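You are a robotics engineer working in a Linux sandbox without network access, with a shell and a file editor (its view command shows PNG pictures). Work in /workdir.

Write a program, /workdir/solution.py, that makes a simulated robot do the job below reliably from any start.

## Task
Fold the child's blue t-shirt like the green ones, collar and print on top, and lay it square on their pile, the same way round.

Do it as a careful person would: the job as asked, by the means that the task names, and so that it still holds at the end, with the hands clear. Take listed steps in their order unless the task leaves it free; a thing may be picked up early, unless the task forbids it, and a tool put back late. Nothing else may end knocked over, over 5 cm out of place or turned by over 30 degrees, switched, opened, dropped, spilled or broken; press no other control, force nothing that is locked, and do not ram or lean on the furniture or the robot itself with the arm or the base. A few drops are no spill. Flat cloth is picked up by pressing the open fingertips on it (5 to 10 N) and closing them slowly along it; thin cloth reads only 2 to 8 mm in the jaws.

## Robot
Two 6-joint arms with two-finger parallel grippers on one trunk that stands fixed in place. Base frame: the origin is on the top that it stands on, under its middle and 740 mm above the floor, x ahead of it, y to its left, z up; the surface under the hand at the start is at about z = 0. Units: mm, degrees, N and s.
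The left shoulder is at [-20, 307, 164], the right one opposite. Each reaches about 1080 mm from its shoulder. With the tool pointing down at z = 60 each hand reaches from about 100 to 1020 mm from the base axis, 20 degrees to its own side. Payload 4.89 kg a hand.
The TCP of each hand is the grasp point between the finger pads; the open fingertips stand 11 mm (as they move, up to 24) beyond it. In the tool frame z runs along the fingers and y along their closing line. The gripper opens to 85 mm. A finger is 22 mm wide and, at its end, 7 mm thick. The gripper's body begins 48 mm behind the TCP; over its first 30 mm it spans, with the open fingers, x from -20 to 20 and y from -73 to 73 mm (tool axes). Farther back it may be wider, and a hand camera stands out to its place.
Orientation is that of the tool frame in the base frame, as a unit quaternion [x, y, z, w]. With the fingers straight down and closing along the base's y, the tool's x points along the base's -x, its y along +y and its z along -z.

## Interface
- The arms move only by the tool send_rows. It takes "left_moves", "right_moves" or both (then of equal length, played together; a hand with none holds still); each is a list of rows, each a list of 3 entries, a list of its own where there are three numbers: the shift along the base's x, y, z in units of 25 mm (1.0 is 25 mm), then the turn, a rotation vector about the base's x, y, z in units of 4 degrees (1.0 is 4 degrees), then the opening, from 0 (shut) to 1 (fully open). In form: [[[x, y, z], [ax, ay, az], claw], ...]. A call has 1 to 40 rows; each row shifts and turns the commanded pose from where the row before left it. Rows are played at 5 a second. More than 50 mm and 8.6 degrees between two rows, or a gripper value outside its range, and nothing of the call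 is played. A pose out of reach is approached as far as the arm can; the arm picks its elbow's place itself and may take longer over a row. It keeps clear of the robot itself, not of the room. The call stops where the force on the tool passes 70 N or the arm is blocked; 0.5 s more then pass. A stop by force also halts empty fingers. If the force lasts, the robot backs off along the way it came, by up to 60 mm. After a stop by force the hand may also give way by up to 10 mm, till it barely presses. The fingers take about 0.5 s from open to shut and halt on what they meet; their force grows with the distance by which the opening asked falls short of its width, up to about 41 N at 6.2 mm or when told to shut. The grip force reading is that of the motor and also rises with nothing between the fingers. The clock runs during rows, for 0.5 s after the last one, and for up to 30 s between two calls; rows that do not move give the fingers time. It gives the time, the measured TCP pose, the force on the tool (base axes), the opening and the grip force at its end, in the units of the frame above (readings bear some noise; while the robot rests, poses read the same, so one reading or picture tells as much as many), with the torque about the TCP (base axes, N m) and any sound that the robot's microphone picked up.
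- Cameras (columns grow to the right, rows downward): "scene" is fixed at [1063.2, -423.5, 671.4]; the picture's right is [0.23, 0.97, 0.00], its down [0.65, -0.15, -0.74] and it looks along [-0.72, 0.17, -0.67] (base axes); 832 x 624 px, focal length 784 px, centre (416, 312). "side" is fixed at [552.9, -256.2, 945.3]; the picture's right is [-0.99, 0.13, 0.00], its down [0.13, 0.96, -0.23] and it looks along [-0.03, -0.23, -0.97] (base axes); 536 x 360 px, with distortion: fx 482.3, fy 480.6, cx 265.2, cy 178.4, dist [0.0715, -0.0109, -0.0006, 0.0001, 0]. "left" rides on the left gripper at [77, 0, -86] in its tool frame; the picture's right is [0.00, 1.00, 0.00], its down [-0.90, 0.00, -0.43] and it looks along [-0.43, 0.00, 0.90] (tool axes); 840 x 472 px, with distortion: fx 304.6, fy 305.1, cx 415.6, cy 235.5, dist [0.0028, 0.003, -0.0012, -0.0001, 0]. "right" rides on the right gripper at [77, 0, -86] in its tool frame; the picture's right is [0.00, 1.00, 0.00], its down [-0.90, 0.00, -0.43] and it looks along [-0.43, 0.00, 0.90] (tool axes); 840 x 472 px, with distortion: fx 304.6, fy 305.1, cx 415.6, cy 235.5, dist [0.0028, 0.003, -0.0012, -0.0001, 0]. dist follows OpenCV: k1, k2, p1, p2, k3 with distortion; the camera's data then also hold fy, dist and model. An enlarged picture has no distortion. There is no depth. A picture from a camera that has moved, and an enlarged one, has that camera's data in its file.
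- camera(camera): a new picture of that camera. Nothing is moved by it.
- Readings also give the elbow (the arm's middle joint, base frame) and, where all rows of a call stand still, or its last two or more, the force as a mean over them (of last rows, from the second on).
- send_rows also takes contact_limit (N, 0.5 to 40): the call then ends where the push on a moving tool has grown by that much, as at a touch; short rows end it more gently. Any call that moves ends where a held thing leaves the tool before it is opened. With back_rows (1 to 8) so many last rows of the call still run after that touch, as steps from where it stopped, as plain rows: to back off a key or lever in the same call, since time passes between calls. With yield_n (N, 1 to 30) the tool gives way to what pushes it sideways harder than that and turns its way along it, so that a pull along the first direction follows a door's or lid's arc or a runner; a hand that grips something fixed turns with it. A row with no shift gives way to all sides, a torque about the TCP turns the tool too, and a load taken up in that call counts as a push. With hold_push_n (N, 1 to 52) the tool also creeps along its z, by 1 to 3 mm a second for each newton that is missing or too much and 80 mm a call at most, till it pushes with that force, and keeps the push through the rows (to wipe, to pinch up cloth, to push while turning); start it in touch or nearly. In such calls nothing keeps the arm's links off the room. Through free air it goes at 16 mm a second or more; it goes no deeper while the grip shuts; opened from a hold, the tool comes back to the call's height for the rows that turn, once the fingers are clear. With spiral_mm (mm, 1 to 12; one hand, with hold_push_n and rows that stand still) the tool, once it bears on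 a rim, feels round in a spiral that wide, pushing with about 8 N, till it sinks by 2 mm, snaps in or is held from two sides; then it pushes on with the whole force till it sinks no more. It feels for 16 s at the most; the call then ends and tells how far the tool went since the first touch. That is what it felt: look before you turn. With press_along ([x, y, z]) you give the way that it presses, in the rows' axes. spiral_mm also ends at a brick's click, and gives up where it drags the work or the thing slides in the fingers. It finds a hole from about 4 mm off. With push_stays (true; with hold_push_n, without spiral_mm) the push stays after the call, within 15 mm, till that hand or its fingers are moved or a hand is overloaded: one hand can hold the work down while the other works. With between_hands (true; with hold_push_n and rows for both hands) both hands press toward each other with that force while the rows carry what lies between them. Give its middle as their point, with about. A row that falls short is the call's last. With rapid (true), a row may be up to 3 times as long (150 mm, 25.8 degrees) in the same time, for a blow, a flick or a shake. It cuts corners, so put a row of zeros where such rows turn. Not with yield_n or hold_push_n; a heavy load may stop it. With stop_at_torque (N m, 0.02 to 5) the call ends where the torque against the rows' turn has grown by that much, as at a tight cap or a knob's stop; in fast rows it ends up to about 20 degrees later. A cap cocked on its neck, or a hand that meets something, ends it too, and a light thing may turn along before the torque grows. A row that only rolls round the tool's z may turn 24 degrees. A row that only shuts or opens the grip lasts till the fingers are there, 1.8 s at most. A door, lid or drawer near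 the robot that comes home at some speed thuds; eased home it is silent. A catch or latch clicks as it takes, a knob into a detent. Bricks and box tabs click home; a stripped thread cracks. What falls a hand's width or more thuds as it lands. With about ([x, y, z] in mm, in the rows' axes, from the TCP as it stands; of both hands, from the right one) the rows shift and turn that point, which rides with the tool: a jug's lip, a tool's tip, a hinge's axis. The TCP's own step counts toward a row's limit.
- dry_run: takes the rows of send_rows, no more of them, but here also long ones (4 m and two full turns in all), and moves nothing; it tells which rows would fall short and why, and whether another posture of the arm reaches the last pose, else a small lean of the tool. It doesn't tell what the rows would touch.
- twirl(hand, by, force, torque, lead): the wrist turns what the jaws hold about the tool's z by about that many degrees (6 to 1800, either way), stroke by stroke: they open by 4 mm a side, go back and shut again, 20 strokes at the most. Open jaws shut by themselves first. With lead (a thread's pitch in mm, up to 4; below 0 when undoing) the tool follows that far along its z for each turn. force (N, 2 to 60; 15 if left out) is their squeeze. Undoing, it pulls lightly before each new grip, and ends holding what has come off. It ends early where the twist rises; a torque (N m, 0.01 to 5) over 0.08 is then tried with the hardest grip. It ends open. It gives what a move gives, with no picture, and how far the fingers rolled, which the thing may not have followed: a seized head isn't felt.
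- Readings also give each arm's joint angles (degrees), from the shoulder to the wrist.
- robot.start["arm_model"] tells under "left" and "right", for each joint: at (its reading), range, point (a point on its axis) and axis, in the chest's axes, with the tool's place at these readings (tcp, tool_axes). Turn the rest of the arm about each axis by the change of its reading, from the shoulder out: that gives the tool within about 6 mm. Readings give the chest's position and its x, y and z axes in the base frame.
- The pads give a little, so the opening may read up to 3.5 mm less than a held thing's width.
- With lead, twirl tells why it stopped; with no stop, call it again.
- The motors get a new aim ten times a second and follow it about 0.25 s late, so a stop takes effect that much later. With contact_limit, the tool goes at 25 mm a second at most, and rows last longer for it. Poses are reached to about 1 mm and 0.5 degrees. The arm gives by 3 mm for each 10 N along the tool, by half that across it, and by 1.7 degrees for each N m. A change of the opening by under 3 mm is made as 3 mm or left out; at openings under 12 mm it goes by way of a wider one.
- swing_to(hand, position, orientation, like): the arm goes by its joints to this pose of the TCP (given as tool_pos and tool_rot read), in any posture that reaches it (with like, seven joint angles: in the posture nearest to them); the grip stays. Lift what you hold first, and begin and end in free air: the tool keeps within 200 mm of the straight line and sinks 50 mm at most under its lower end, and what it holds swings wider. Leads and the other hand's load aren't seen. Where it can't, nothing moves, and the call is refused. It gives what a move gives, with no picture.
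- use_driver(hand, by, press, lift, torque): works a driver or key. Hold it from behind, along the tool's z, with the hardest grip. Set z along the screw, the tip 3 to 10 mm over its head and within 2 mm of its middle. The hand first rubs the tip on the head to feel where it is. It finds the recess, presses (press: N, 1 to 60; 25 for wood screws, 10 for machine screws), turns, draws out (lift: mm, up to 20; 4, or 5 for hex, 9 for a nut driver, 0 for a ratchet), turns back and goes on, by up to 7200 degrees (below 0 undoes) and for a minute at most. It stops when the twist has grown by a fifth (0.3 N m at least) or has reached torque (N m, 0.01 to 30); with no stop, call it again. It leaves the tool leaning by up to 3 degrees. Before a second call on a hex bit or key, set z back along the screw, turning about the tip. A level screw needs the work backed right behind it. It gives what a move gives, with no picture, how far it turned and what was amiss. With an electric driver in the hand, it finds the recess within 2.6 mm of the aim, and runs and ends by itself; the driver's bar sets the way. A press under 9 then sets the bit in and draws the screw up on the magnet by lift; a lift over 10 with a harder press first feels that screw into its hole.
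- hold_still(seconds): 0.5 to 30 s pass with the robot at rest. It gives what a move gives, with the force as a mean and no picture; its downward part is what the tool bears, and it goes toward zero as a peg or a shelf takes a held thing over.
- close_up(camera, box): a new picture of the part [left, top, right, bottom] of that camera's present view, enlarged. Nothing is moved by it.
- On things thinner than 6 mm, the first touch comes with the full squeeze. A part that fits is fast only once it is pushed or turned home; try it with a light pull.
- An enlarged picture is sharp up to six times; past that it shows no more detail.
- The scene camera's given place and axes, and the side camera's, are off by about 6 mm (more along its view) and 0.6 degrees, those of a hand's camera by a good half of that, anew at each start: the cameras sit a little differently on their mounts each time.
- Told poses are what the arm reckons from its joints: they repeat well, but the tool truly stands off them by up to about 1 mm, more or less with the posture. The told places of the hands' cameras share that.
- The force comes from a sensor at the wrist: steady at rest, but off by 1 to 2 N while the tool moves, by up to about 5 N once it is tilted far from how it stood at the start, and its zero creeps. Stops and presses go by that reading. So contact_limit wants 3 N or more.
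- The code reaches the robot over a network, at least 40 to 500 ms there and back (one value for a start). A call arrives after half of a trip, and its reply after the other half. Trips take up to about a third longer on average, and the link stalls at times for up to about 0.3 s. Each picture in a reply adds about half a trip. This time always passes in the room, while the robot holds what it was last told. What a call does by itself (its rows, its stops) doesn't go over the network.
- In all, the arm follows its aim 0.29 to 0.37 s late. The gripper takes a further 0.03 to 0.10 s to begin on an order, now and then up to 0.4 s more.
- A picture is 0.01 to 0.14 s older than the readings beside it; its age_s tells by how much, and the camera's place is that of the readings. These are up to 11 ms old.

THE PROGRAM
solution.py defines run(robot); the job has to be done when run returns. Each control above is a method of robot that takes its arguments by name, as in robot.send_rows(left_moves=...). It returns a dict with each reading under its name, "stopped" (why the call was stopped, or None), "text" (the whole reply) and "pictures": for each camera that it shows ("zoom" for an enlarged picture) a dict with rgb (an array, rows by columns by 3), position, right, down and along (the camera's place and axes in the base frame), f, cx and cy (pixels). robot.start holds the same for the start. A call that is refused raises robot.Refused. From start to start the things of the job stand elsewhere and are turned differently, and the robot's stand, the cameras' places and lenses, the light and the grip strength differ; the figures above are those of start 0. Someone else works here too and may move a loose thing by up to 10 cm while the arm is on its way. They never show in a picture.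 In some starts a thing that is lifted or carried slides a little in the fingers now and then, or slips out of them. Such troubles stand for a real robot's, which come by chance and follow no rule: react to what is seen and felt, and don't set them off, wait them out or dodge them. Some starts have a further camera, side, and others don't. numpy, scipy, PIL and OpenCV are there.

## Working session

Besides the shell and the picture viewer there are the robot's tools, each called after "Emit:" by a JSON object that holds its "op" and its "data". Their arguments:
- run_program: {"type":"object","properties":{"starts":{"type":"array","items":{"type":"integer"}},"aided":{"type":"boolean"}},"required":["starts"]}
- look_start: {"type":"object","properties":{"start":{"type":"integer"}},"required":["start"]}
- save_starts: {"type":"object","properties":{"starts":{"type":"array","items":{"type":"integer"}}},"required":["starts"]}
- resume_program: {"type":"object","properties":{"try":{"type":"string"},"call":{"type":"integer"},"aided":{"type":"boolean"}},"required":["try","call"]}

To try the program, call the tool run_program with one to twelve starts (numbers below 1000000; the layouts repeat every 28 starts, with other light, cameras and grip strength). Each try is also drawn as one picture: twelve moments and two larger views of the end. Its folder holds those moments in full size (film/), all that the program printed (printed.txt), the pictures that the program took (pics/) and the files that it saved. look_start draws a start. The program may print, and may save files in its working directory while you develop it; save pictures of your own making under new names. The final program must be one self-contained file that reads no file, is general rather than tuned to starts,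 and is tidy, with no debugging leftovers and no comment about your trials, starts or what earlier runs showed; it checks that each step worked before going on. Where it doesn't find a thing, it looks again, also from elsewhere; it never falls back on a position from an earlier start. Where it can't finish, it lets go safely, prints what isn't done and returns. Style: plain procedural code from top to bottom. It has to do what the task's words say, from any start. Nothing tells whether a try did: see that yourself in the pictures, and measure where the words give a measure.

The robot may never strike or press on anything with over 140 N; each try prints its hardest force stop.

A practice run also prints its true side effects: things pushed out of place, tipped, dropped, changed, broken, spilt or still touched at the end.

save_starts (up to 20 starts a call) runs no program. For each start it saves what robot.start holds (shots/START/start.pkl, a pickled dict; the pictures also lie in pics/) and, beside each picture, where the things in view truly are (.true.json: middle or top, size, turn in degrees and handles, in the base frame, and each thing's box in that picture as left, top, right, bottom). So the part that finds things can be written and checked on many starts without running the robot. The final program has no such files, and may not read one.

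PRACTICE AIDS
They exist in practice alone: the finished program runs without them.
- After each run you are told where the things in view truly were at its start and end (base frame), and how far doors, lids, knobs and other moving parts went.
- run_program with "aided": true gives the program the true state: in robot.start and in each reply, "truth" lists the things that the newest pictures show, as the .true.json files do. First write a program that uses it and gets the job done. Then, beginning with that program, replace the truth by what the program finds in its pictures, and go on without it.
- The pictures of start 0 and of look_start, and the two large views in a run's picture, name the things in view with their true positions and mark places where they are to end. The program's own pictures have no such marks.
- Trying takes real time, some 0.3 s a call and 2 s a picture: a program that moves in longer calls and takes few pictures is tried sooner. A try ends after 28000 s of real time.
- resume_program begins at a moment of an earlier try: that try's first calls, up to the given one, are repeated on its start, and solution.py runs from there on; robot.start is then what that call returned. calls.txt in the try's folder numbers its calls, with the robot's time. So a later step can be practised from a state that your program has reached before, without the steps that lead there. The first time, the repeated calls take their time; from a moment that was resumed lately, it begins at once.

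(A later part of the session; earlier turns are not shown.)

View /workdir/runs/019_start1028/film.png

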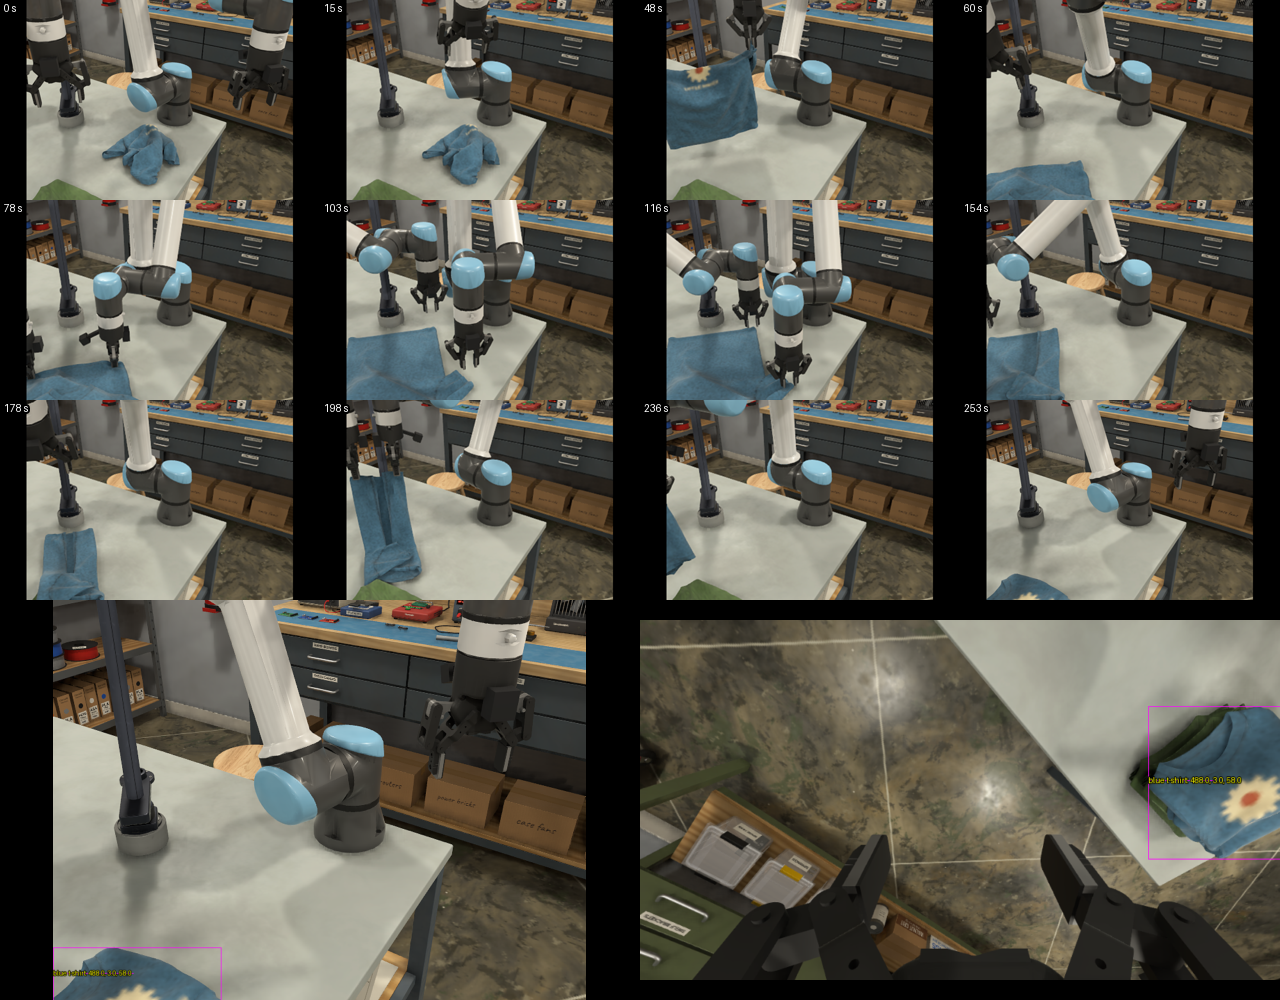

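```bash
cd /workdir; for s in 1028 1017; do echo == $s; grep -v "^  " runs/019_start$s/log.txt | cut -c1-220; done
```

```text
== 1028
table (109 -28) 45 840 954
pile (471 -14) -131 188 224
plan 15 (left (324 337 10 102 0.0 0.0 44) (571 -56 54 105 0.0 0.0 0.0)) (right (238 118 10 205 0.0 0.0 44) (158 -166 54 105 0.0 0.0 0.0))
plan 15 (left (324 337 10 102 0.0 0.0 44) (608 25 54 120 0.0 0.0 0.0)) (right (238 118 10 205 0.0 0.0 44) (237 -189 54 120 0.0 0.0 0.0))
plan 15 (left (324 337 10 -78 0.0 0.0 44) (574 161 54 -15 0.0 0.0 0.0)) (right (238 118 10 25 0.0 0.0 44) (464 -252 54 -15 0.0 0.0 0.0))
plan 15 (left (324 337 10 -78 0.0 0.0 44) (510 214 54 0.0 0.0 0.0 0.0)) (right (238 118 10 25 0.0 0.0 44) (510 -214 54 0.0 0.0 0.0 0.0))
plan 15 (left (324 337 10 -78 0.0 0.0 44) (459 272 54 15 0.0 0.0 0.0)) (right (238 118 10 25 0.0 0.0 44) (569 -141 54 15 0.0 0.0 0.0))
plan 15 (left (324 337 10 -78 0.0 0.0 44) (222 188 54 60 0.0 0.0 0.0)) (right (238 118 10 25 0.0 0.0 44) (593 -26 54 60 0.0 0.0 0.0))
plan 15 (left (324 337 10 -78 0.0 0.0 44) (158 181 54 75 0.0 0.0 0.0)) (right (238 118 10 25 0.0 0.0 44) (571 71 54 75 0.0 0.0 0.0))
dry every row is in reach
site (100 0.0) 0.0 66 True 175
still left 0.0 23736
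still right 0.0 23596
dry every row is in reach
hem (282 16) -1.8 293 1.0 -16
plan 15 (left (297 144 4.0 88 0.0 0.0 28) (110 143 8.0 90 0.0 0.0 0.0)) (right (290 -111 4.0 88 0.0 0.0 28) (110 -143 8.0 90 0.0 0.0 0.0))
still left 0.0 23344
still right 0.0 22272
dry every row is in reach
hem (86 5.5) -0.5 313 1.0 -3.1
spread (86 5.5) 1.3 429 (394 399) -235 235 140636
beyond -1 72
beyond -1 149
plan 15 (right (109 157 4.0 181 0.0 0.0 28) (112 37 10 181 -0.3 15 0.0)) (left (409 237 4.0 1.3 0.0 0.0 28) (415 -38 52 1.3 -0.3 15 0.0))
still right 0.0 22988
still left 0.0 23760
dry right hand would fall short: row 1 (row 1: the arm would meet the other arm; short by 69.0 mm and 0.0 degrees; another posture of the arm reaches the last pose)
body (87 4.3) 1.5
beyond -1 1.3
beyond -1 -1.6
beyond 1 67
beyond 1 146
plan 16 (left (118 -141 4.0 -178 0.0 0.0 28) (115 -30 10 -178 0.4 -15 0.0)) (right (413 -209 4.0 1.5 0.0 0.0 28) (406 65 52 1.5 0.4 -15 0.0))
still left 0.0 23496
still right 0.0 22032
dry every row is in reach
body (87 -14) 3.9
beyond 1 -7.1
beyond 1 0.3
strip (85 -7.9) 2.6 427
plan 13 (left (95 55 5.0 -87 0.4 -8.0 32) (290 64 20 -87 -35 -1.6 0.0)) (right (97 -70 5.0 93 0.0 0.0 32) (300 -60 62 93 -35 -1.6 0.0))
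still left 0.0 23260
still right 0.0 22744
dry every row is in reach
drawn (-11 -0.2)
strip (140 -0.8) 8.8 207
packet (137 2.5) 5.0 164 221 4.4 182 34748
short 0
plan 15 (left (146 60 10 -85 0.0 0.0 36) (495 98 56 -41 -12 -16 0.0)) (right (155 -52 10 95 0.0 0.0 36) (579 25 56 139 -12 -14 0.0))
still left 0.0 24180
still right 0.0 22500
dry every row is in reach
pile now ((468 -19) -131 193 225)
packet (550 80) 227 166 233 -133 183 38324
beyond the pile (0.0 -4.1 -2.9 15) 38324 976
== 1017
table (-159 -299) 45 834 1716
pile (470 -5.1) -157 187 225
plan 11 (left (332 293 10 -67 0.0 0.0 44) (571 -56 54 -75 0.0 0.0 0.0)) (right (293 64 10 187 0.0 0.0 44) (158 -166 54 75 0.0 0.0 0.0))
plan 16 (left (332 293 10 -67 0.0 0.0 44) (603 30 54 -60 0.0 0.0 0.0)) (right (293 64 10 37 0.0 0.0 44) (232 -184 54 -60 0.0 0.0 0.0))
plan 16 (left (332 293 10 -67 0.0 0.0 44) (564 136 54 -15 0.0 0.0 0.0)) (right (293 64 10 37 0.0 0.0 44) (454 -277 54 -15 0.0 0.0 0.0))
plan 16 (left (332 293 10 -67 0.0 0.0 44) (510 209 54 0.0 0.0 0.0 0.0)) (right (293 64 10 37 0.0 0.0 44) (510 -219 54 0.0 0.0 0.0 0.0))
plan 16 (left (332 293 10 -67 0.0 0.0 44) (459 272 54 15 0.0 0.0 0.0)) (right (293 64 10 37 0.0 0.0 44) (569 -141 54 15 0.0 0.0 0.0))
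plan 15 (left (332 293 10 -67 0.0 0.0 44) (197 174 54 60 0.0 0.0 0.0)) (right (293 64 10 37 0.0 0.0 44) (568 -40 54 60 0.0 0.0 0.0))
plan 15 (left (332 293 10 -67 0.0 0.0 44) (158 181 54 75 0.0 0.0 0.0)) (right (293 64 10 37 0.0 0.0 44) (571 71 54 75 0.0 0.0 0.0))
dry every row is in reach
site (100 -5.0) 0.0 69 True 175
still left 0.0 25096
still right 0.0 24296
dry every row is in reach
hem (276 20) -3.9 278 1.0 -15
plan 15 (left (296 138 4.0 86 0.0 0.0 28) (110 130 8.0 90 0.0 0.0 0.0)) (right (279 -101 4.0 86 0.0 0.0 28) (110 -140 8.0 90 0.0 0.0 0.0))
still left 0.0 23084
still right 0.0 23232
dry every row is in reach
hem (98 -5.0) -0.4 304 1.0 -6.9
spread (98 -5.0) -0.1 405 (382 376) -210 218 128644
beyond -1 70
beyond -1 123
plan 16 (right (127 143 4.0 180 0.0 0.0 28) (126 28 10 180 0.0 15 0.0)) (left (367 193 4.0 -0.1 0.0 0.0 28) (366 -32 52 -0.1 0.0 15 0.0))
still right 0.0 23192
still left 0.0 22944
dry every row is in reach
body (99 4.1) -1.2
beyond -1 -23
beyond -1 -6.1
beyond 1 60
beyond 1 133
plan 16 (left (124 -135 4.0 -181 0.0 0.0 28) (126 -39 10 -181 -0.3 -15 0.0)) (right (418 -211 4.0 -1.2 0.0 0.0 28) (423 37 52 -1.2 -0.3 -15 0.0))
still left 0.0 23428
still right 0.0 22396
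dry every row is in reach
body (101 -5.7) 0.0
beyond 1 -11
beyond 1 0.0
strip (92 -12) 0.6 415
plan 10 (left (103 38 5.0 -89 0.2 -16 32) (277 38 62 -79 -34 -0.7 0.0)) (right (105 -60 5.0 91 -0.0 0.6 32) (277 -59 20 91 -40 2.7 0.0))
still left 0.0 23908
still right 0.0 22156
dry every row is in reach
drawn (-2.6 -16)
strip (122 -4.3) -1.7 213
packet (118 -4.0) -2.2 156 220 0.0 168 33904
short 0
plan 10 (left (134 47 10 -92 0.0 0.0 36) (543 82 56 -67 -17 -7.3 0.0)) (right (130 -56 10 88 0.0 0.0 36) (583 -14 56 113 -17 -7.3 0.0))
still left 0.0 25152
still right 0.0 22872
dry every row is in reach
pile now ((460 -5.1) -157 192 230)
packet (581 39) 202 159 239 -158 177 37688
beyond the pile (-6.2 -3.4 3.8 10) 37688 941
```

```bash
cd /workdir && cat dev/endv2.py; cat dev/kv.py; cat dev/kk.py; for s in 1023 1011 1015 1022; do echo == $s; grep -v "^  \|^plan\|^still\|^dry every" runs/019_start$s/log.txt | cut -c1-200; done
```

```text
"""endv2.py RUN starts: last hand-camera view (ortho, large) + last film picture"""
import sys; sys.path.insert(0,'/workdir/dev')
from kv import *
run=sys.argv[1]; rows=[]
for s in sys.argv[2:]:
    d=f'/workdir/runs/{run}_start{s}'
    f=sorted(glob.glob(d+'/k_*.pkl'))[-1]; k=load(f); b=k['pile']
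    im,to=ortho(k['pic'],b.origin,190,50,460)
    for e,c in((0,(255,0,255)),(15,(0,255,255))):
        cv2.polylines(im,[np.array([to(place(b,a*(b.width/2+e),g*(b.length/2+e))) for a,g in((1,1),(1,-1),(-1,-1),(-1,1))])],True,c,1)
    cv2.putText(im,s,(5,20),0,.7,(0,0,255),2)
    fs=sorted(glob.glob(d+'/film/*'))
    rows.append([im]+[cv2.resize(cv2.imread(x),(614,460)) for x in fs[-2:]])
cv2.imwrite('/workdir/tmp/m.jpg',np.vstack([np.hstack(r) for r in rows]),[1,90])
"""kv.py RUN [starts...] [-a] [-r k1,k2]: contact sheet of ortho views kept by the program"""
import sys; sys.path.insert(0,'/workdir/dev')
from t_see import *
def load(f):
    d=pickle.load(open(f,'rb')); d['pic']['rgb']=cv2.imdecode(d['pic']['rgb'],1); d['view']=cv2.imdecode(d['view'],0); return d
def ortho(p,c,half,z,n=380):
    xs=c[0]+np.linspace(half,-half,n); ys=c[1]+np.linspace(half,-half,n)
    G=np.stack(np.meshgrid(xs,ys,indexing='ij'),-1)
    q=np.nan_to_num(project(p,np.dstack([G,np.full((n,n),z)]))[0],nan=-9).astype(np.float32)
    im=cv2.remap(p['rgb'][...,::-1].copy(),q[...,0],q[...,1],1)
    return im,lambda P:(int(round((c[1]+half-P[1])/(2*half)*(n-1))),int(round((c[0]+half-P[0])/(2*half)*(n-1))))
def tile(f,n=380):
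    d=load(f); now.table=d['table']; now.pile=d['pile']
    m=garment(d['view'],GREEN if f.endswith('look_at_pile.pkl') else BLUE)
    P=GRID[m] if m.any() else d['pic']['position'][None,:2]
    c=(P.min(0)+P.max(0))/2; half=max(190,np.ptp(P,axis=0).max()/2+45)
    im,to=ortho(d['pic'],c,half,d['height'],n)
    for cn in cv2.findContours(m.astype(np.uint8),0,1)[0]:
        for q in cn[::4,0]: cv2.circle(im,to(GRID[q[1],q[0]]),0,(0,0,255),-1)
    if d['pile'] is not None: b=d['pile']; cv2.polylines(im,[np.array([to(place(b,a*b.width/2,e*b.length/2)) for a,e in((1,1),(1,-1),(-1,-1),(-1,1))])],True,(255,0,255),1)
    cv2.putText(im,f.split('start')[-1].replace('/k_',' ')[:-4][:26]+' %d,%d'%tuple(c),(3,13),0,.42,(0,0,0),3);cv2.putText(im,f.split('start')[-1].replace('/k_',' ')[:-4][:26]+' %d,%d'%tuple(c),(3,13),0,.42,(0,255,255),1)
    return im
def sheet(rows,out='/workdir/tmp/m.jpg'):
    w=max(len(r) for r in rows); z=rows[0][0]*0
    cv2.imwrite(out,np.vstack([np.hstack(r+[z]*(w-len(r))) for r in rows]),[1,88])
if __name__=='__main__':
    a=sys.argv[1:]; run=a[0]; starts=[x for x in a[1:] if x[0]!='-']
    dirs=[f'/workdir/runs/{run}_start{s}' for s in starts] or sorted(glob.glob(f'/workdir/runs/{run}_start*'))
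    n=int(next((x[2:] for x in a if x[:2]=='-n'),270)); W=1900//n; rows=[]
    for d in dirs:
        fs=sorted(glob.glob(d+'/k_*.pkl'))
        fs=[f for f in fs if 'survey' not in f and ('-a' in a or not any(t in f for t in('still_there','look_at_pile','felt_pivot')))]
        for x in a:
            if x[:2]=='-l': fs=fs[-int(x[2:]):]
        t=[tile(f,n) for f in fs]
        rows+=[t[i:i+W] for i in range(0,len(t),W)]
    sheet(rows)
"""kk.py SIZE PERROW run:start:k,k,k ..."""
import sys; sys.path.insert(0,'/workdir/dev')
from kv import *
n=int(sys.argv[1]); W=int(sys.argv[2]); t=[]
for a in sys.argv[3:]:
    run,s,ks=a.split(':')
    for k in ks.split(','): t.append(tile(glob.glob(f'/workdir/runs/{run}_start{s}/k_{int(k):03d}_*.pkl')[0],n))
sheet([t[i:i+W] for i in range(0,len(t),W)])
== 1023
table (-144 -382) 45 696 1620
pile (370 -15) -108 190 229
pile (370 -15) -110 191 228
site (100 -55) 0.0 19 True 130
hem (225 -29) -5.0 277 1.0 -5.5
hem (104 -56) 0.6 311 1.0 -4.8
spread (104 -56) -2.5 356 (314 365) -218 196 113260
hem (104 -56) 0.6 311 1.0 -4.8
hem (108 -61) 1.9 308 1.0 -10
spread (108 -61) 3.2 393 (378 359) -189 185 120112
hem (108 -61) 1.9 308 1.0 -10
hem (100 -64) -1.3 305 1.0 -5.7
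spread (100 -64) 2.4 393 (380 366) -190 186 120556
hem (100 -64) -1.3 305 1.0 -5.7
site (100 -55) 0.0 19 True 130
site (100 -55) 0.0 19 True 130
site (100 -55) 0.0 19 True 130
site (100 -55) 0.0 19 True 130
hem (189 -48) -5.5 291 1.0 -10
hem (98 -60) -1.7 309 1.0 -7.5
spread (98 -60) -2.0 348 (327 367) -208 169 111116
hem (98 -60) -1.7 309 1.0 -7.5
hem (96 -60) 0.6 311 1.0 -2.3
spread (96 -60) 1.5 398 (365 376) -208 183 122628
hem (96 -60) 0.6 311 1.0 -2.3
hem (102 -56) -2.0 313 1.0 -7.1
spread (102 -56) -0.6 400 (376 380) -184 178 121588
hem (102 -56) -2.0 313 1.0 -7.1
site (100 -55) 0.0 19 True 130
hem (171 -53) -4.2 303 1.0 -7.8
hem (100 -54) -1.8 314 1.0 -11
spread (100 -54) -1.1 375 (354 368) -214 176 119756
hem (100 -54) -1.8 314 1.0 -11
hem (100 -56) -0.6 311 1.0 -5.8
spread (100 -56) 0.5 395 (360 363) -215 187 120776
hem (100 -56) -0.6 311 1.0 -5.8
hem (96 -54) -1.9 306 1.0 -11
spread (96 -54) 0.8 398 (359 365) -214 190 123108
hem (96 -54) -1.9 306 1.0 -11
== 1011
table (-48 197) 45 2016 822
pile (368 -454) 146 185 225
site (135 -20) 0.0 87 False 175
site (135 -20) 0.0 87 False 175
site (135 -20) 0.0 87 False 175
hem (314 -22) -2.7 279 1.0 -11
hem (128 -18) 1.0 285 1.0 -5.7
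spread (128 -18) 1.6 417 (385 391) -242 238 137880
beyond -1 65
beyond -1 151
body (127 -13) 1.3
beyond -1 -14
beyond -1 -11
beyond 1 61
beyond 1 147
body (124 -20) 2.7
beyond 1 -0.6
beyond 1 -4.4
strip (118 -27) 3.5 425
strip (336 -16) 3.5 200
packet (329 -17) 3.2 163 210 2.5 167 32984
short 0
pile now ((362 -451) 144 193 207)
packet (471 -526) 146 165 216 147 175 34096
beyond the pile (-10 1.0 -29 19) 34096 777
== 1015
table (-14 159) 45 2118 840
pile (431 -586) 159 188 225
dry left hand would fall short: row 32, 33, 34, 35, 36 (row 32: the arm would meet the other arm; short by 16.0 mm and 0.0 degrees; another posture of the arm reaches the last pose)
right hand would fall short: row 35, 36 (row 35: the arm would meet the other arm; short by 25.0 mm and 1.0 degrees; no cl
site (140 -15) 0.0 88 False 175
site (140 -15) 0.0 88 False 175
site (140 -15) 0.0 88 False 175
site (140 -15) 0.0 88 False 175
== 1022
table (250 -98) 44 1368 828
pile (413 -654) 138 188 224
dry left hand would fall short: row 33, 34, 35, 36 (row 33: the arm would meet the other arm; short by 31.0 mm and 0.0 degrees; no clear posture reaches the last pose from here; it does with the tool 
right hand would fall short: row 36 (row 36: th
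site (284 212) -75 64 False 175
hem (344 49) -80 292 1.0 -16
hem (279 223) -74 305 1.0 -2.9
spread (279 223) -71 414 (393 390) -234 244 138644
beyond -1 69
beyond -1 142
body (286 228) -72
beyond -1 -12
beyond -1 -10
beyond 1 65
beyond 1 152
body (276 223) -71
beyond 1 -6.7
beyond 1 -2.1
strip (271 225) -70 423
strip (334 28) -68 207
packet (332 34) -69 172 221 -69 175 35208
short 171
dry left hand would fall short: row 28, 29 (row 28: the arm would meet the other arm; short by 16.0 mm and 2.0 degrees; no clear posture reaches the last pose from here)
pile now ((401 -647) 139 188 244)
packet (377 -628) 136 174 205 135 199 34804
packet (493 -724) 140 175 219 139 208 39020
beyond the pile (3.9 17 -1.0 -3.1) 39020 899
```

```bash
cd /workdir && export OMP_NUM_THREADS=1 OPENBLAS_NUM_THREADS=1 && python dev/endv2.py 019 1028 1017 1011 1022
```

```text
(no output)
```

View /workdir/tmp/m.jpg

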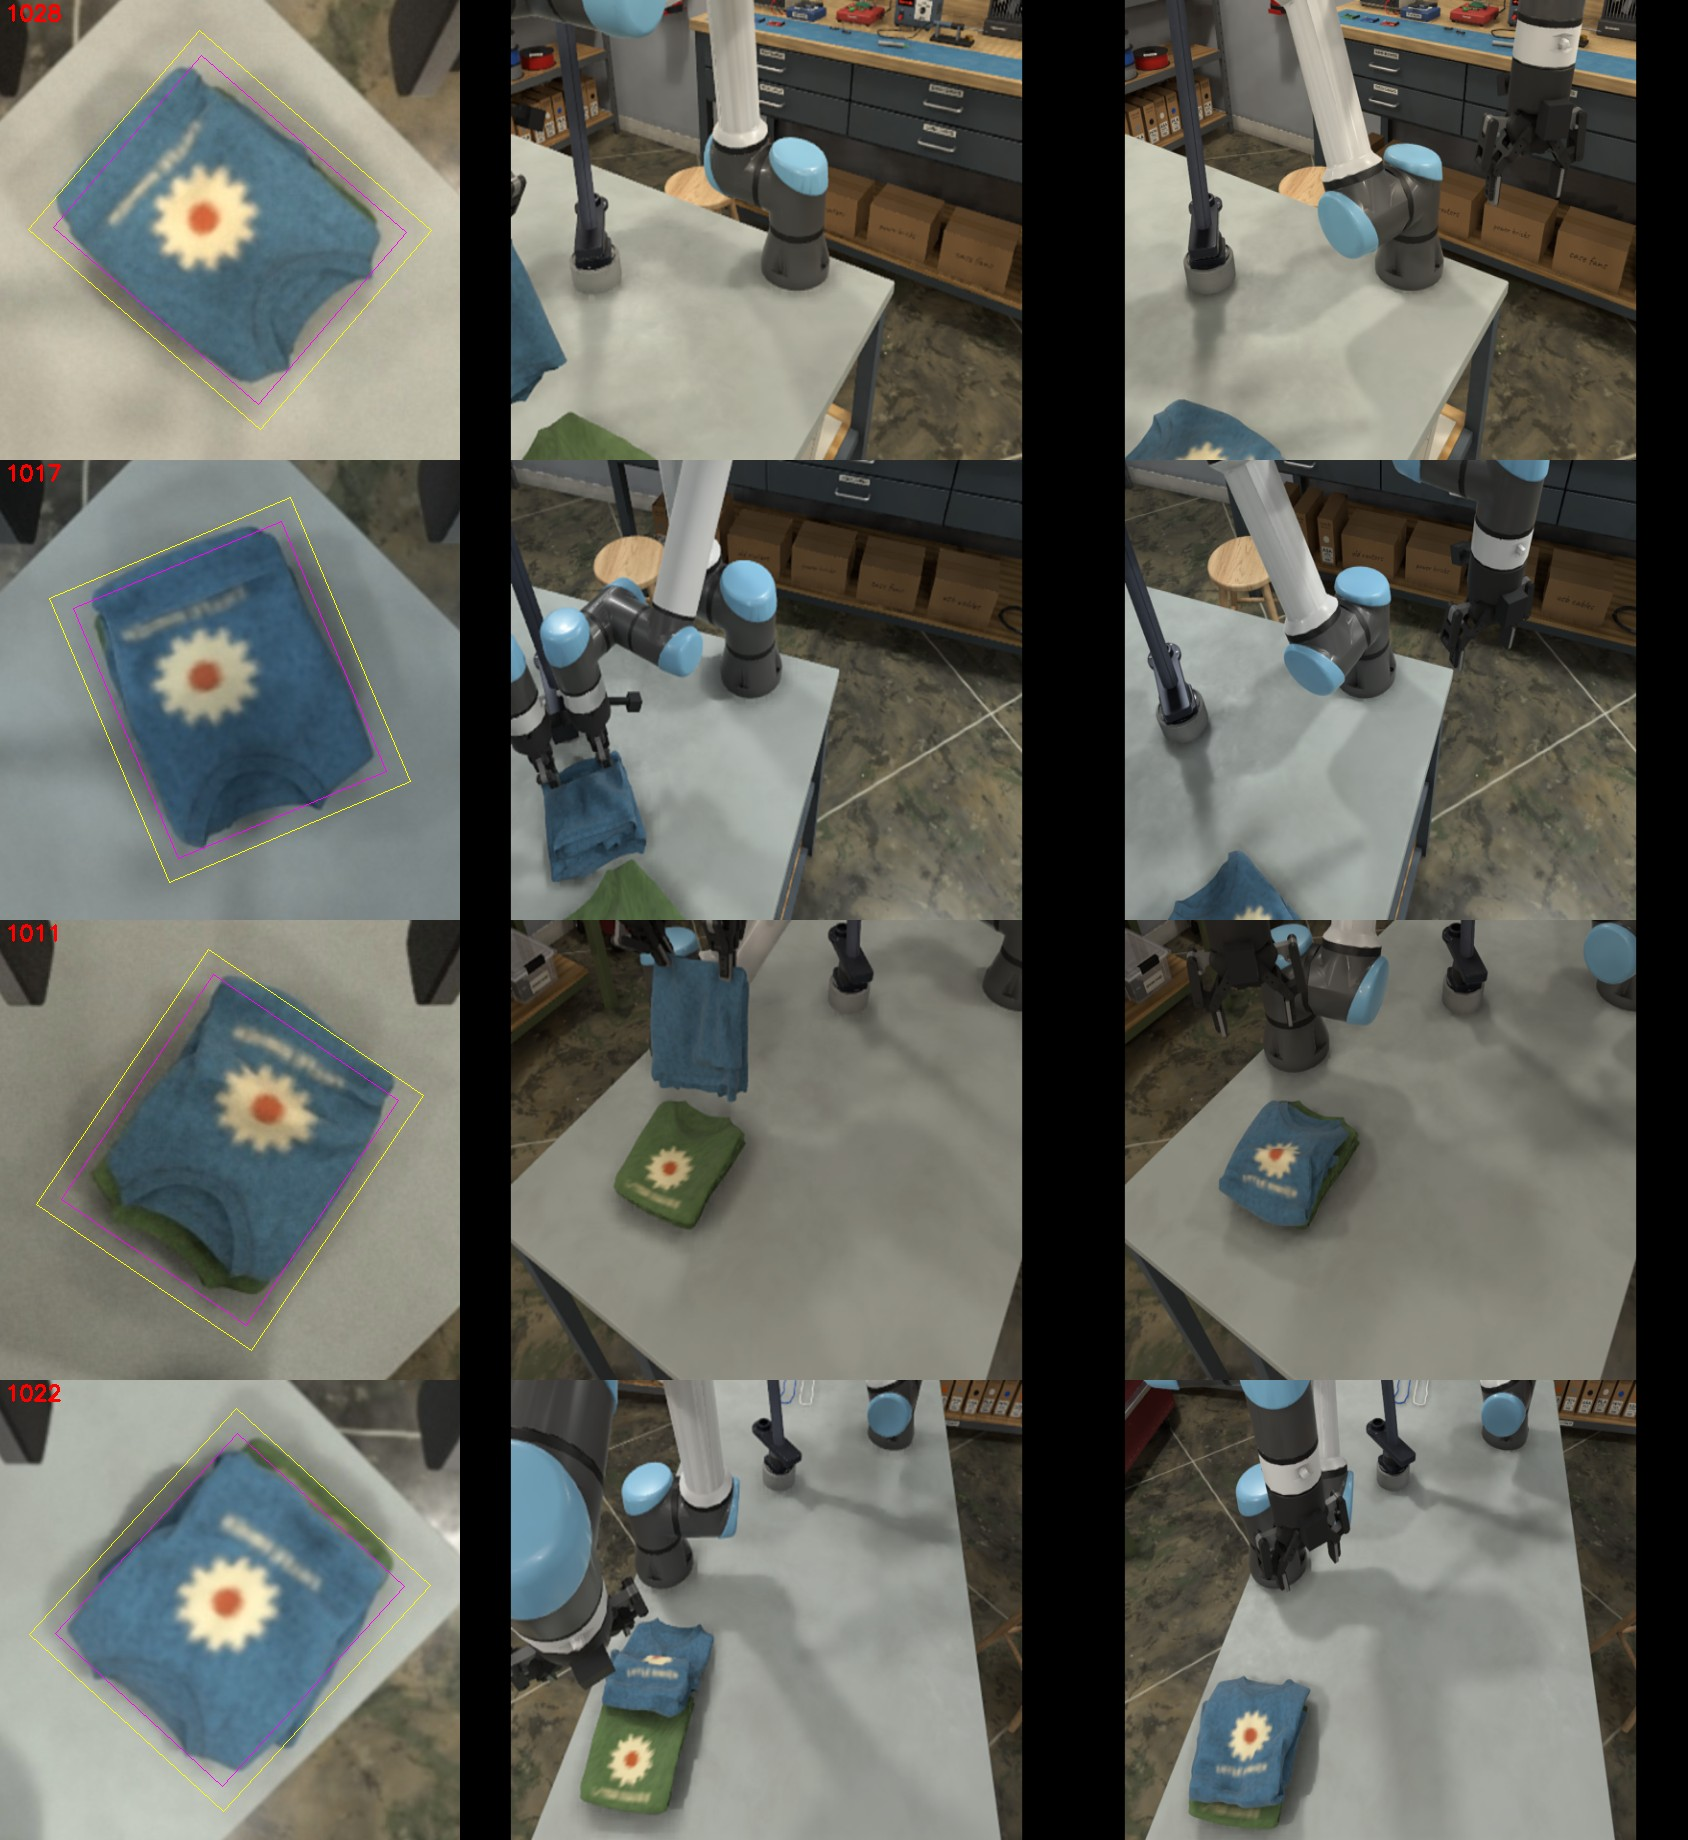

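```bash
cd /workdir && sed -n '/^site/,$p' runs/019_start1015/log.txt | grep -v "^plan" | cut -c1-250 | head -40; echo; sed -n '/^site/,/^hem/p' runs/019_start1011/log.txt | grep -v "^plan" | cut -c1-250; grep "^plan" runs/019_start1015/log.txt | head -7
```

```text
site (140 -15) 0.0 88 False 175
  #16 t=68.3 real 3 (l (758 -391 101) w43.5 F (0.9 -0.6 0.2) off1) (r (539 -404 102) w44.1 F (0.2 0.0 0.5) off1) 
  pic 6 still_there left
still left 5188 22560
  #18 t=75.7 real 11 (l (400 469 324) w85.2 F (-0.5 0.1 -0.5) off1) (r (730 -375 404) w84.9 F (-0.4 -0.3 -0.4) off1) 
  pic 7 open_out right
  #20 t=112.4 real 47 (l (755 -388 101) w44.1 F (1.2 0.2 0.3) off1) (r (540 -401 102) w44.7 F (0.3 0.1 0.5) off1) 
dry every row is in reach
site (140 -15) 0.0 88 False 175
  #22 t=114.2 real 2 (l (755 -388 101) w44.1 F (0.9 0.1 0.4) off1) (r (540 -401 102) w44.7 F (0.3 0.1 1.0) off1) 
  pic 8 still_there left
still left 5068 22392
  #24 t=121.2 real 11 (l (400 470 325) w85.2 F (0.0 0.3 -0.1) off1) (r (729 -375 404) w85.2 F (-0.5 0.4 -0.1) off1) 
  pic 9 open_out right
  #26 t=158.0 real 45 (l (752 -384 101) w44.1 F (0.1 -0.3 0.3) off1) (r (541 -398 102) w43.5 F (0.5 0.4 0.6) off1) 
dry every row is in reach
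site (140 -15) 0.0 88 False 175
  #28 t=159.9 real 2 (l (752 -384 101) w44.1 F (0.1 -0.5 0.4) off1) (r (541 -398 102) w43.5 F (0.8 0.4 0.9) off1) 
  pic 10 still_there left
still left 4856 22524
  #30 t=167.0 real 10 (l (400 469 324) w85.2 F (-0.9 0.7 -0.7) off1) (r (730 -374 404) w83.7 F (-0.7 0.1 0.4) off1) 
  pic 11 open_out right
  #32 t=198.8 real 39 (l (751 -381 101) w45.6 F (0.7 0.2 1.0) off1) (r (545 -395 102) w44.4 F (0.0 0.4 0.5) off1) 
dry every row is in reach
site (140 -15) 0.0 88 False 175
  #34 t=200.6 real 3 (l (751 -381 101) w45.6 F (-0.2 0.1 -0.1) off1) (r (546 -395 102) w44.4 F (0.5 0.6 0.9) off1) 
  pic 12 still_there left
still left 4364 22496
  #36 t=207.7 real 11 (l (400 469 325) w84.0 F (-0.3 0.6 -0.4) off1) (r (730 -374 404) w85.2 F (-0.5 0.0 0.1) off2) 
  pic 13 open_out right
  #38 t=210.9 real 5 (l (400 470 324) w84.0 F (0.0 0.0 -0.5) off1) (r (399 -469 323) w85.2 F (0.5 0.2 0.5) off2) 

site (135 -20) 0.0 87 False 175
  #13 t=45.2 real 3 (l (683 -400 104) w45.6 F (-1.3 -0.6 0.1) off1) (r (466 -377 143) w43.2 F (0.0 0.4 1.2) off1) 
  pic 6 still_there left
still left 0.0 23860
  pic 7 still_there right
still right 0.0 25080
dry every row is in reach
  #17 t=48.3 real 6 (l (683 -401 34) w45.6 F (-1.2 -0.3 0.2) off1) (r (466 -377 74) w43.2 F (0.3 0.7 0.8) off1) 
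  #18 t=50.4 real 22 (l (683 -400 25) w43.7 F (-0.9 -0.3 0.3) off1) (r (466 -377 67) w43.2 F (0.5 0.6 0.5) off1) 
  #19 t=52.0 real 20 (l (683 -400 24) w43.7 F (-1.9 0.5 8.0) off0) (r (466 -377 60) w43.2 F (1.1 1.3 3.1) off0) 
  #20 t=54.1 real 25 (l (683 -400 24) w43.7 F (-2.0 0.3 6.5) off0) (r (466 -376 57) w43.2 F (0.7 1.7 4.4) off0) 
  #21 t=61.2 real 96 (l (682 -399 26) w6.0 F (-1.3 -0.9 6.0) off0) (r (465 -376 58) w0.0 F (0.2 0.9 -0.1) off0) 
  #22 t=63.5 real 25 (l (675 -381 104) w43.9 F (-1.2 -0.9 -0.1) off0) (r (465 -376 148) w43.9 F (0.2 0.3 0.2) off1) 
  #23 t=70.3 real 11 (l (399 470 321) w84.0 F (-0.2 -0.2 0.0) off2) (r (664 -366 401) w84.0 F (0.0 0.4 -0.3) off1) 
  pic 8 open_out right
  #25 t=98.8 real 34 (l (682 -397 102) w44.4 F (-1.1 -0.7 0.0) off3) (r (467 -376 144) w43.9 F (0.5 0.8 0.8) off1) 
dry every row is in reach
site (135 -20) 0.0 87 False 175
  #27 t=100.9 real 2 (l (682 -397 102) w44.4 F (-1.3 -0.4 0.3) off2) (r (466 -375 144) w43.9 F (-0.2 0.6 0.1) off2) 
  pic 9 still_there left
still left 0.0 24084
  pic 10 still_there right
still right 0.0 25052
dry every row is in reach
  #31 t=103.9 real 5 (l (682 -397 32) w44.4 F (-1.3 -0.7 0.1) off2) (r (467 -375 74) w43.9 F (0.3 0.6 0.4) off2) 
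  #32 t=105.4 real 13 (l (682 -397 24) w44.4 F (-1.3 -0.4 1.4) off2) (r (466 -375 67) w43.9 F (0.6 0.6 0.4) off2) 
  #33 t=107.1 real 17 (l (682 -397 24) w44.4 F (-1.8 0.2 7.0) off0) (r (466 -375 59) w43.9 F (0.4 0.5 0.8) off0) 
  #34 t=109.2 real 22 (l (682 -397 24) w44.4 F (-1.7 0.1 6.9) off0) (r (468 -375 54) w43.9 F (1.1 1.4 2.7) off0) 
  #35 t=111.7 real 32 (l (682 -397 24) w44.4 F (-1.7 0.1 7.0) off0) (r (467 -375 51) w43.9 F (0.9 1.8 4.3) off0) 
  #36 t=114.3 real 33 (l (682 -395 25) w4.8 F (-2.0 -0.2 6.8) off0) (r (467 -375 51) w0.0 F (0.1 0.6 0.5) off0) 
  #37 t=116.8 real 24 (l (674 -378 105) w43.9 F (-1.2 -0.3 -0.4) off1) (r (467 -375 141) w44.4 F (0.7 0.6 -0.2) off1) 
  #38 t=123.7 real 10 (l (400 470 322) w84.0 F (0.3 -0.7 0.0) off2) (r (663 -364 402) w83.3 F (-0.3 0.1 -0.2) off1) 
  pic 11 open_out right
  #40 t=150.8 real 33 (l (687 -394 102) w43.9 F (-1.3 -0.9 0.2) off2) (r (470 -373 102) w44.4 F (0.2 0.7 0.5) off1) 
dry every row is in reach
site (135 -20) 0.0 87 False 175
  #42 t=152.8 real 2 (l (686 -394 102) w43.9 F (-1.3 -0.4 -0.5) off2) (r (470 -372 101) w44.4 F (0.5 1.1 0.4) off1) 
  pic 12 still_there left
still left 0.0 24156
  pic 13 still_there right
still right 0.0 23296
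dry every row is in reach
  #46 t=155.9 real 5 (l (687 -394 32) w43.9 F (-1.0 -0.6 -0.3) off2) (r (470 -373 32) w44.4 F (0.1 0.8 0.6) off1) 
  #47 t=157.3 real 17 (l (687 -393 24) w44.4 F (-1.2 -0.6 2.5) off2) (r (470 -373 27) w44.9 F (0.1 0.6 3.1) off1) 
  #48 t=159.1 real 21 (l (687 -393 24) w44.4 F (-1.8 -0.4 6.4) off0) (r (470 -372 26) w44.9 F (0.3 0.9 5.9) off0) 
  #49 t=165.9 real 93 (l (686 -393 26) w5.3 F (-2.4 -0.3 6.2) off0) (r (470 -372 29) w5.3 F (1.0 0.6 7.7) off0) 
  #50 t=172.0 real 88 (l (234 150 387) w4.8 F (-0.3 -0.8 -0.5) off1) (r (236 -189 388) w4.8 F (0.5 0.7 -0.5) off1) 
  #51 t=175.1 real 38 (l (234 198 386) w4.8 F (-0.5 -2.3 -0.6) off2) (r (236 -237 388) w5.3 F (0.0 2.9 -0.1) off2) stopped in row 7 (right hand): the force on the tool changed by as much as was asked; the commanded pose now l
  #52 t=179.0 real 47 (l (546 194 37) w4.8 F (-0.6 -2.3 -0.1) off0) (r (545 -233 36) w5.3 F (-0.3 2.0 0.6) off0) 
  #53 t=180.9 real 20 (l (545 195 127) w43.7 F (-0.4 -0.9 -0.5) off2) (r (545 -233 126) w43.9 F (0.4 0.5 -0.3) off1) 
  #54 t=184.5 real 6 (l (400 470 324) w85.2 F (-0.5 -0.6 -0.4) off2) (r (498 -20 401) w84.7 F (0.4 -0.3 -0.6) off1) 
  pic 14 spread_shirt right
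  #56 t=187.2 real 3 (l (400 470 324) w85.2 F (-0.4 -0.7 -0.3) off0) (r (651 -20 404) w84.7 F (-0.2 0.8 -0.3) off1) 
  pic 15 spread_shirt right
hem (314 -22) -2.7 279 1.0 -11
plan -32 (left (769 -407 10 -57 33 -51 44) (597 -129 12 16 -0.3 0.5 0.0)) (right (539 -405 10 137 2.4 -2.2 44) (184 -239 12 111 -6.5 -5.3 0.0))
plan 10 (left (539 -405 10 -43 12 -11 44) (292 -264 12 -60 0.0 0.0 0.0)) (right (769 -407 10 -147 -2.5 -1.6 44) (663 -50 12 -60 0.0 0.0 0.0))
plan -32 (left (769 -407 10 -57 33 -51 44) (599 121 12 75 0.0 0.0 0.0)) (right (539 -405 10 -43 2.7 -2.5 44) (489 -292 12 -15 0.0 0.0 0.0))
plan -32 (left (769 -407 10 -57 33 -51 44) (550 199 12 90 0.0 0.0 0.0)) (right (539 -405 10 -43 2.1 -1.9 44) (550 -229 12 0.0 0.0 0.0 0.0))
plan -32 (left (769 -407 10 -57 33 -51 44) (504 242 12 105 0.0 0.0 0.0)) (right (539 -405 10 -43 1.7 -1.6 44) (614 -171 12 15 0.0 0.0 0.0))
plan -35 (left (769 -407 10 -57 33 -51 44) (292 259 12 144 -0.3 0.0 0.0)) (right (539 -405 10 -43 4.0 -3.7 44) (663 45 12 62 -2.6 0.9 0.0))
plan -91 (left (769 -407 10 -207 48 -25 44) (229 214 12 15 0.0 0.6 0.0)) (right (539 -405 10 -43 3.2 -3.0 44) (642 104 12 75 0.8 0.0 0.0))
```

```bash
cd /workdir && export OMP_NUM_THREADS=1 OPENBLAS_NUM_THREADS=1 && python dev/kv.py 019 1023 -n310
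```

```text
(no output)
```

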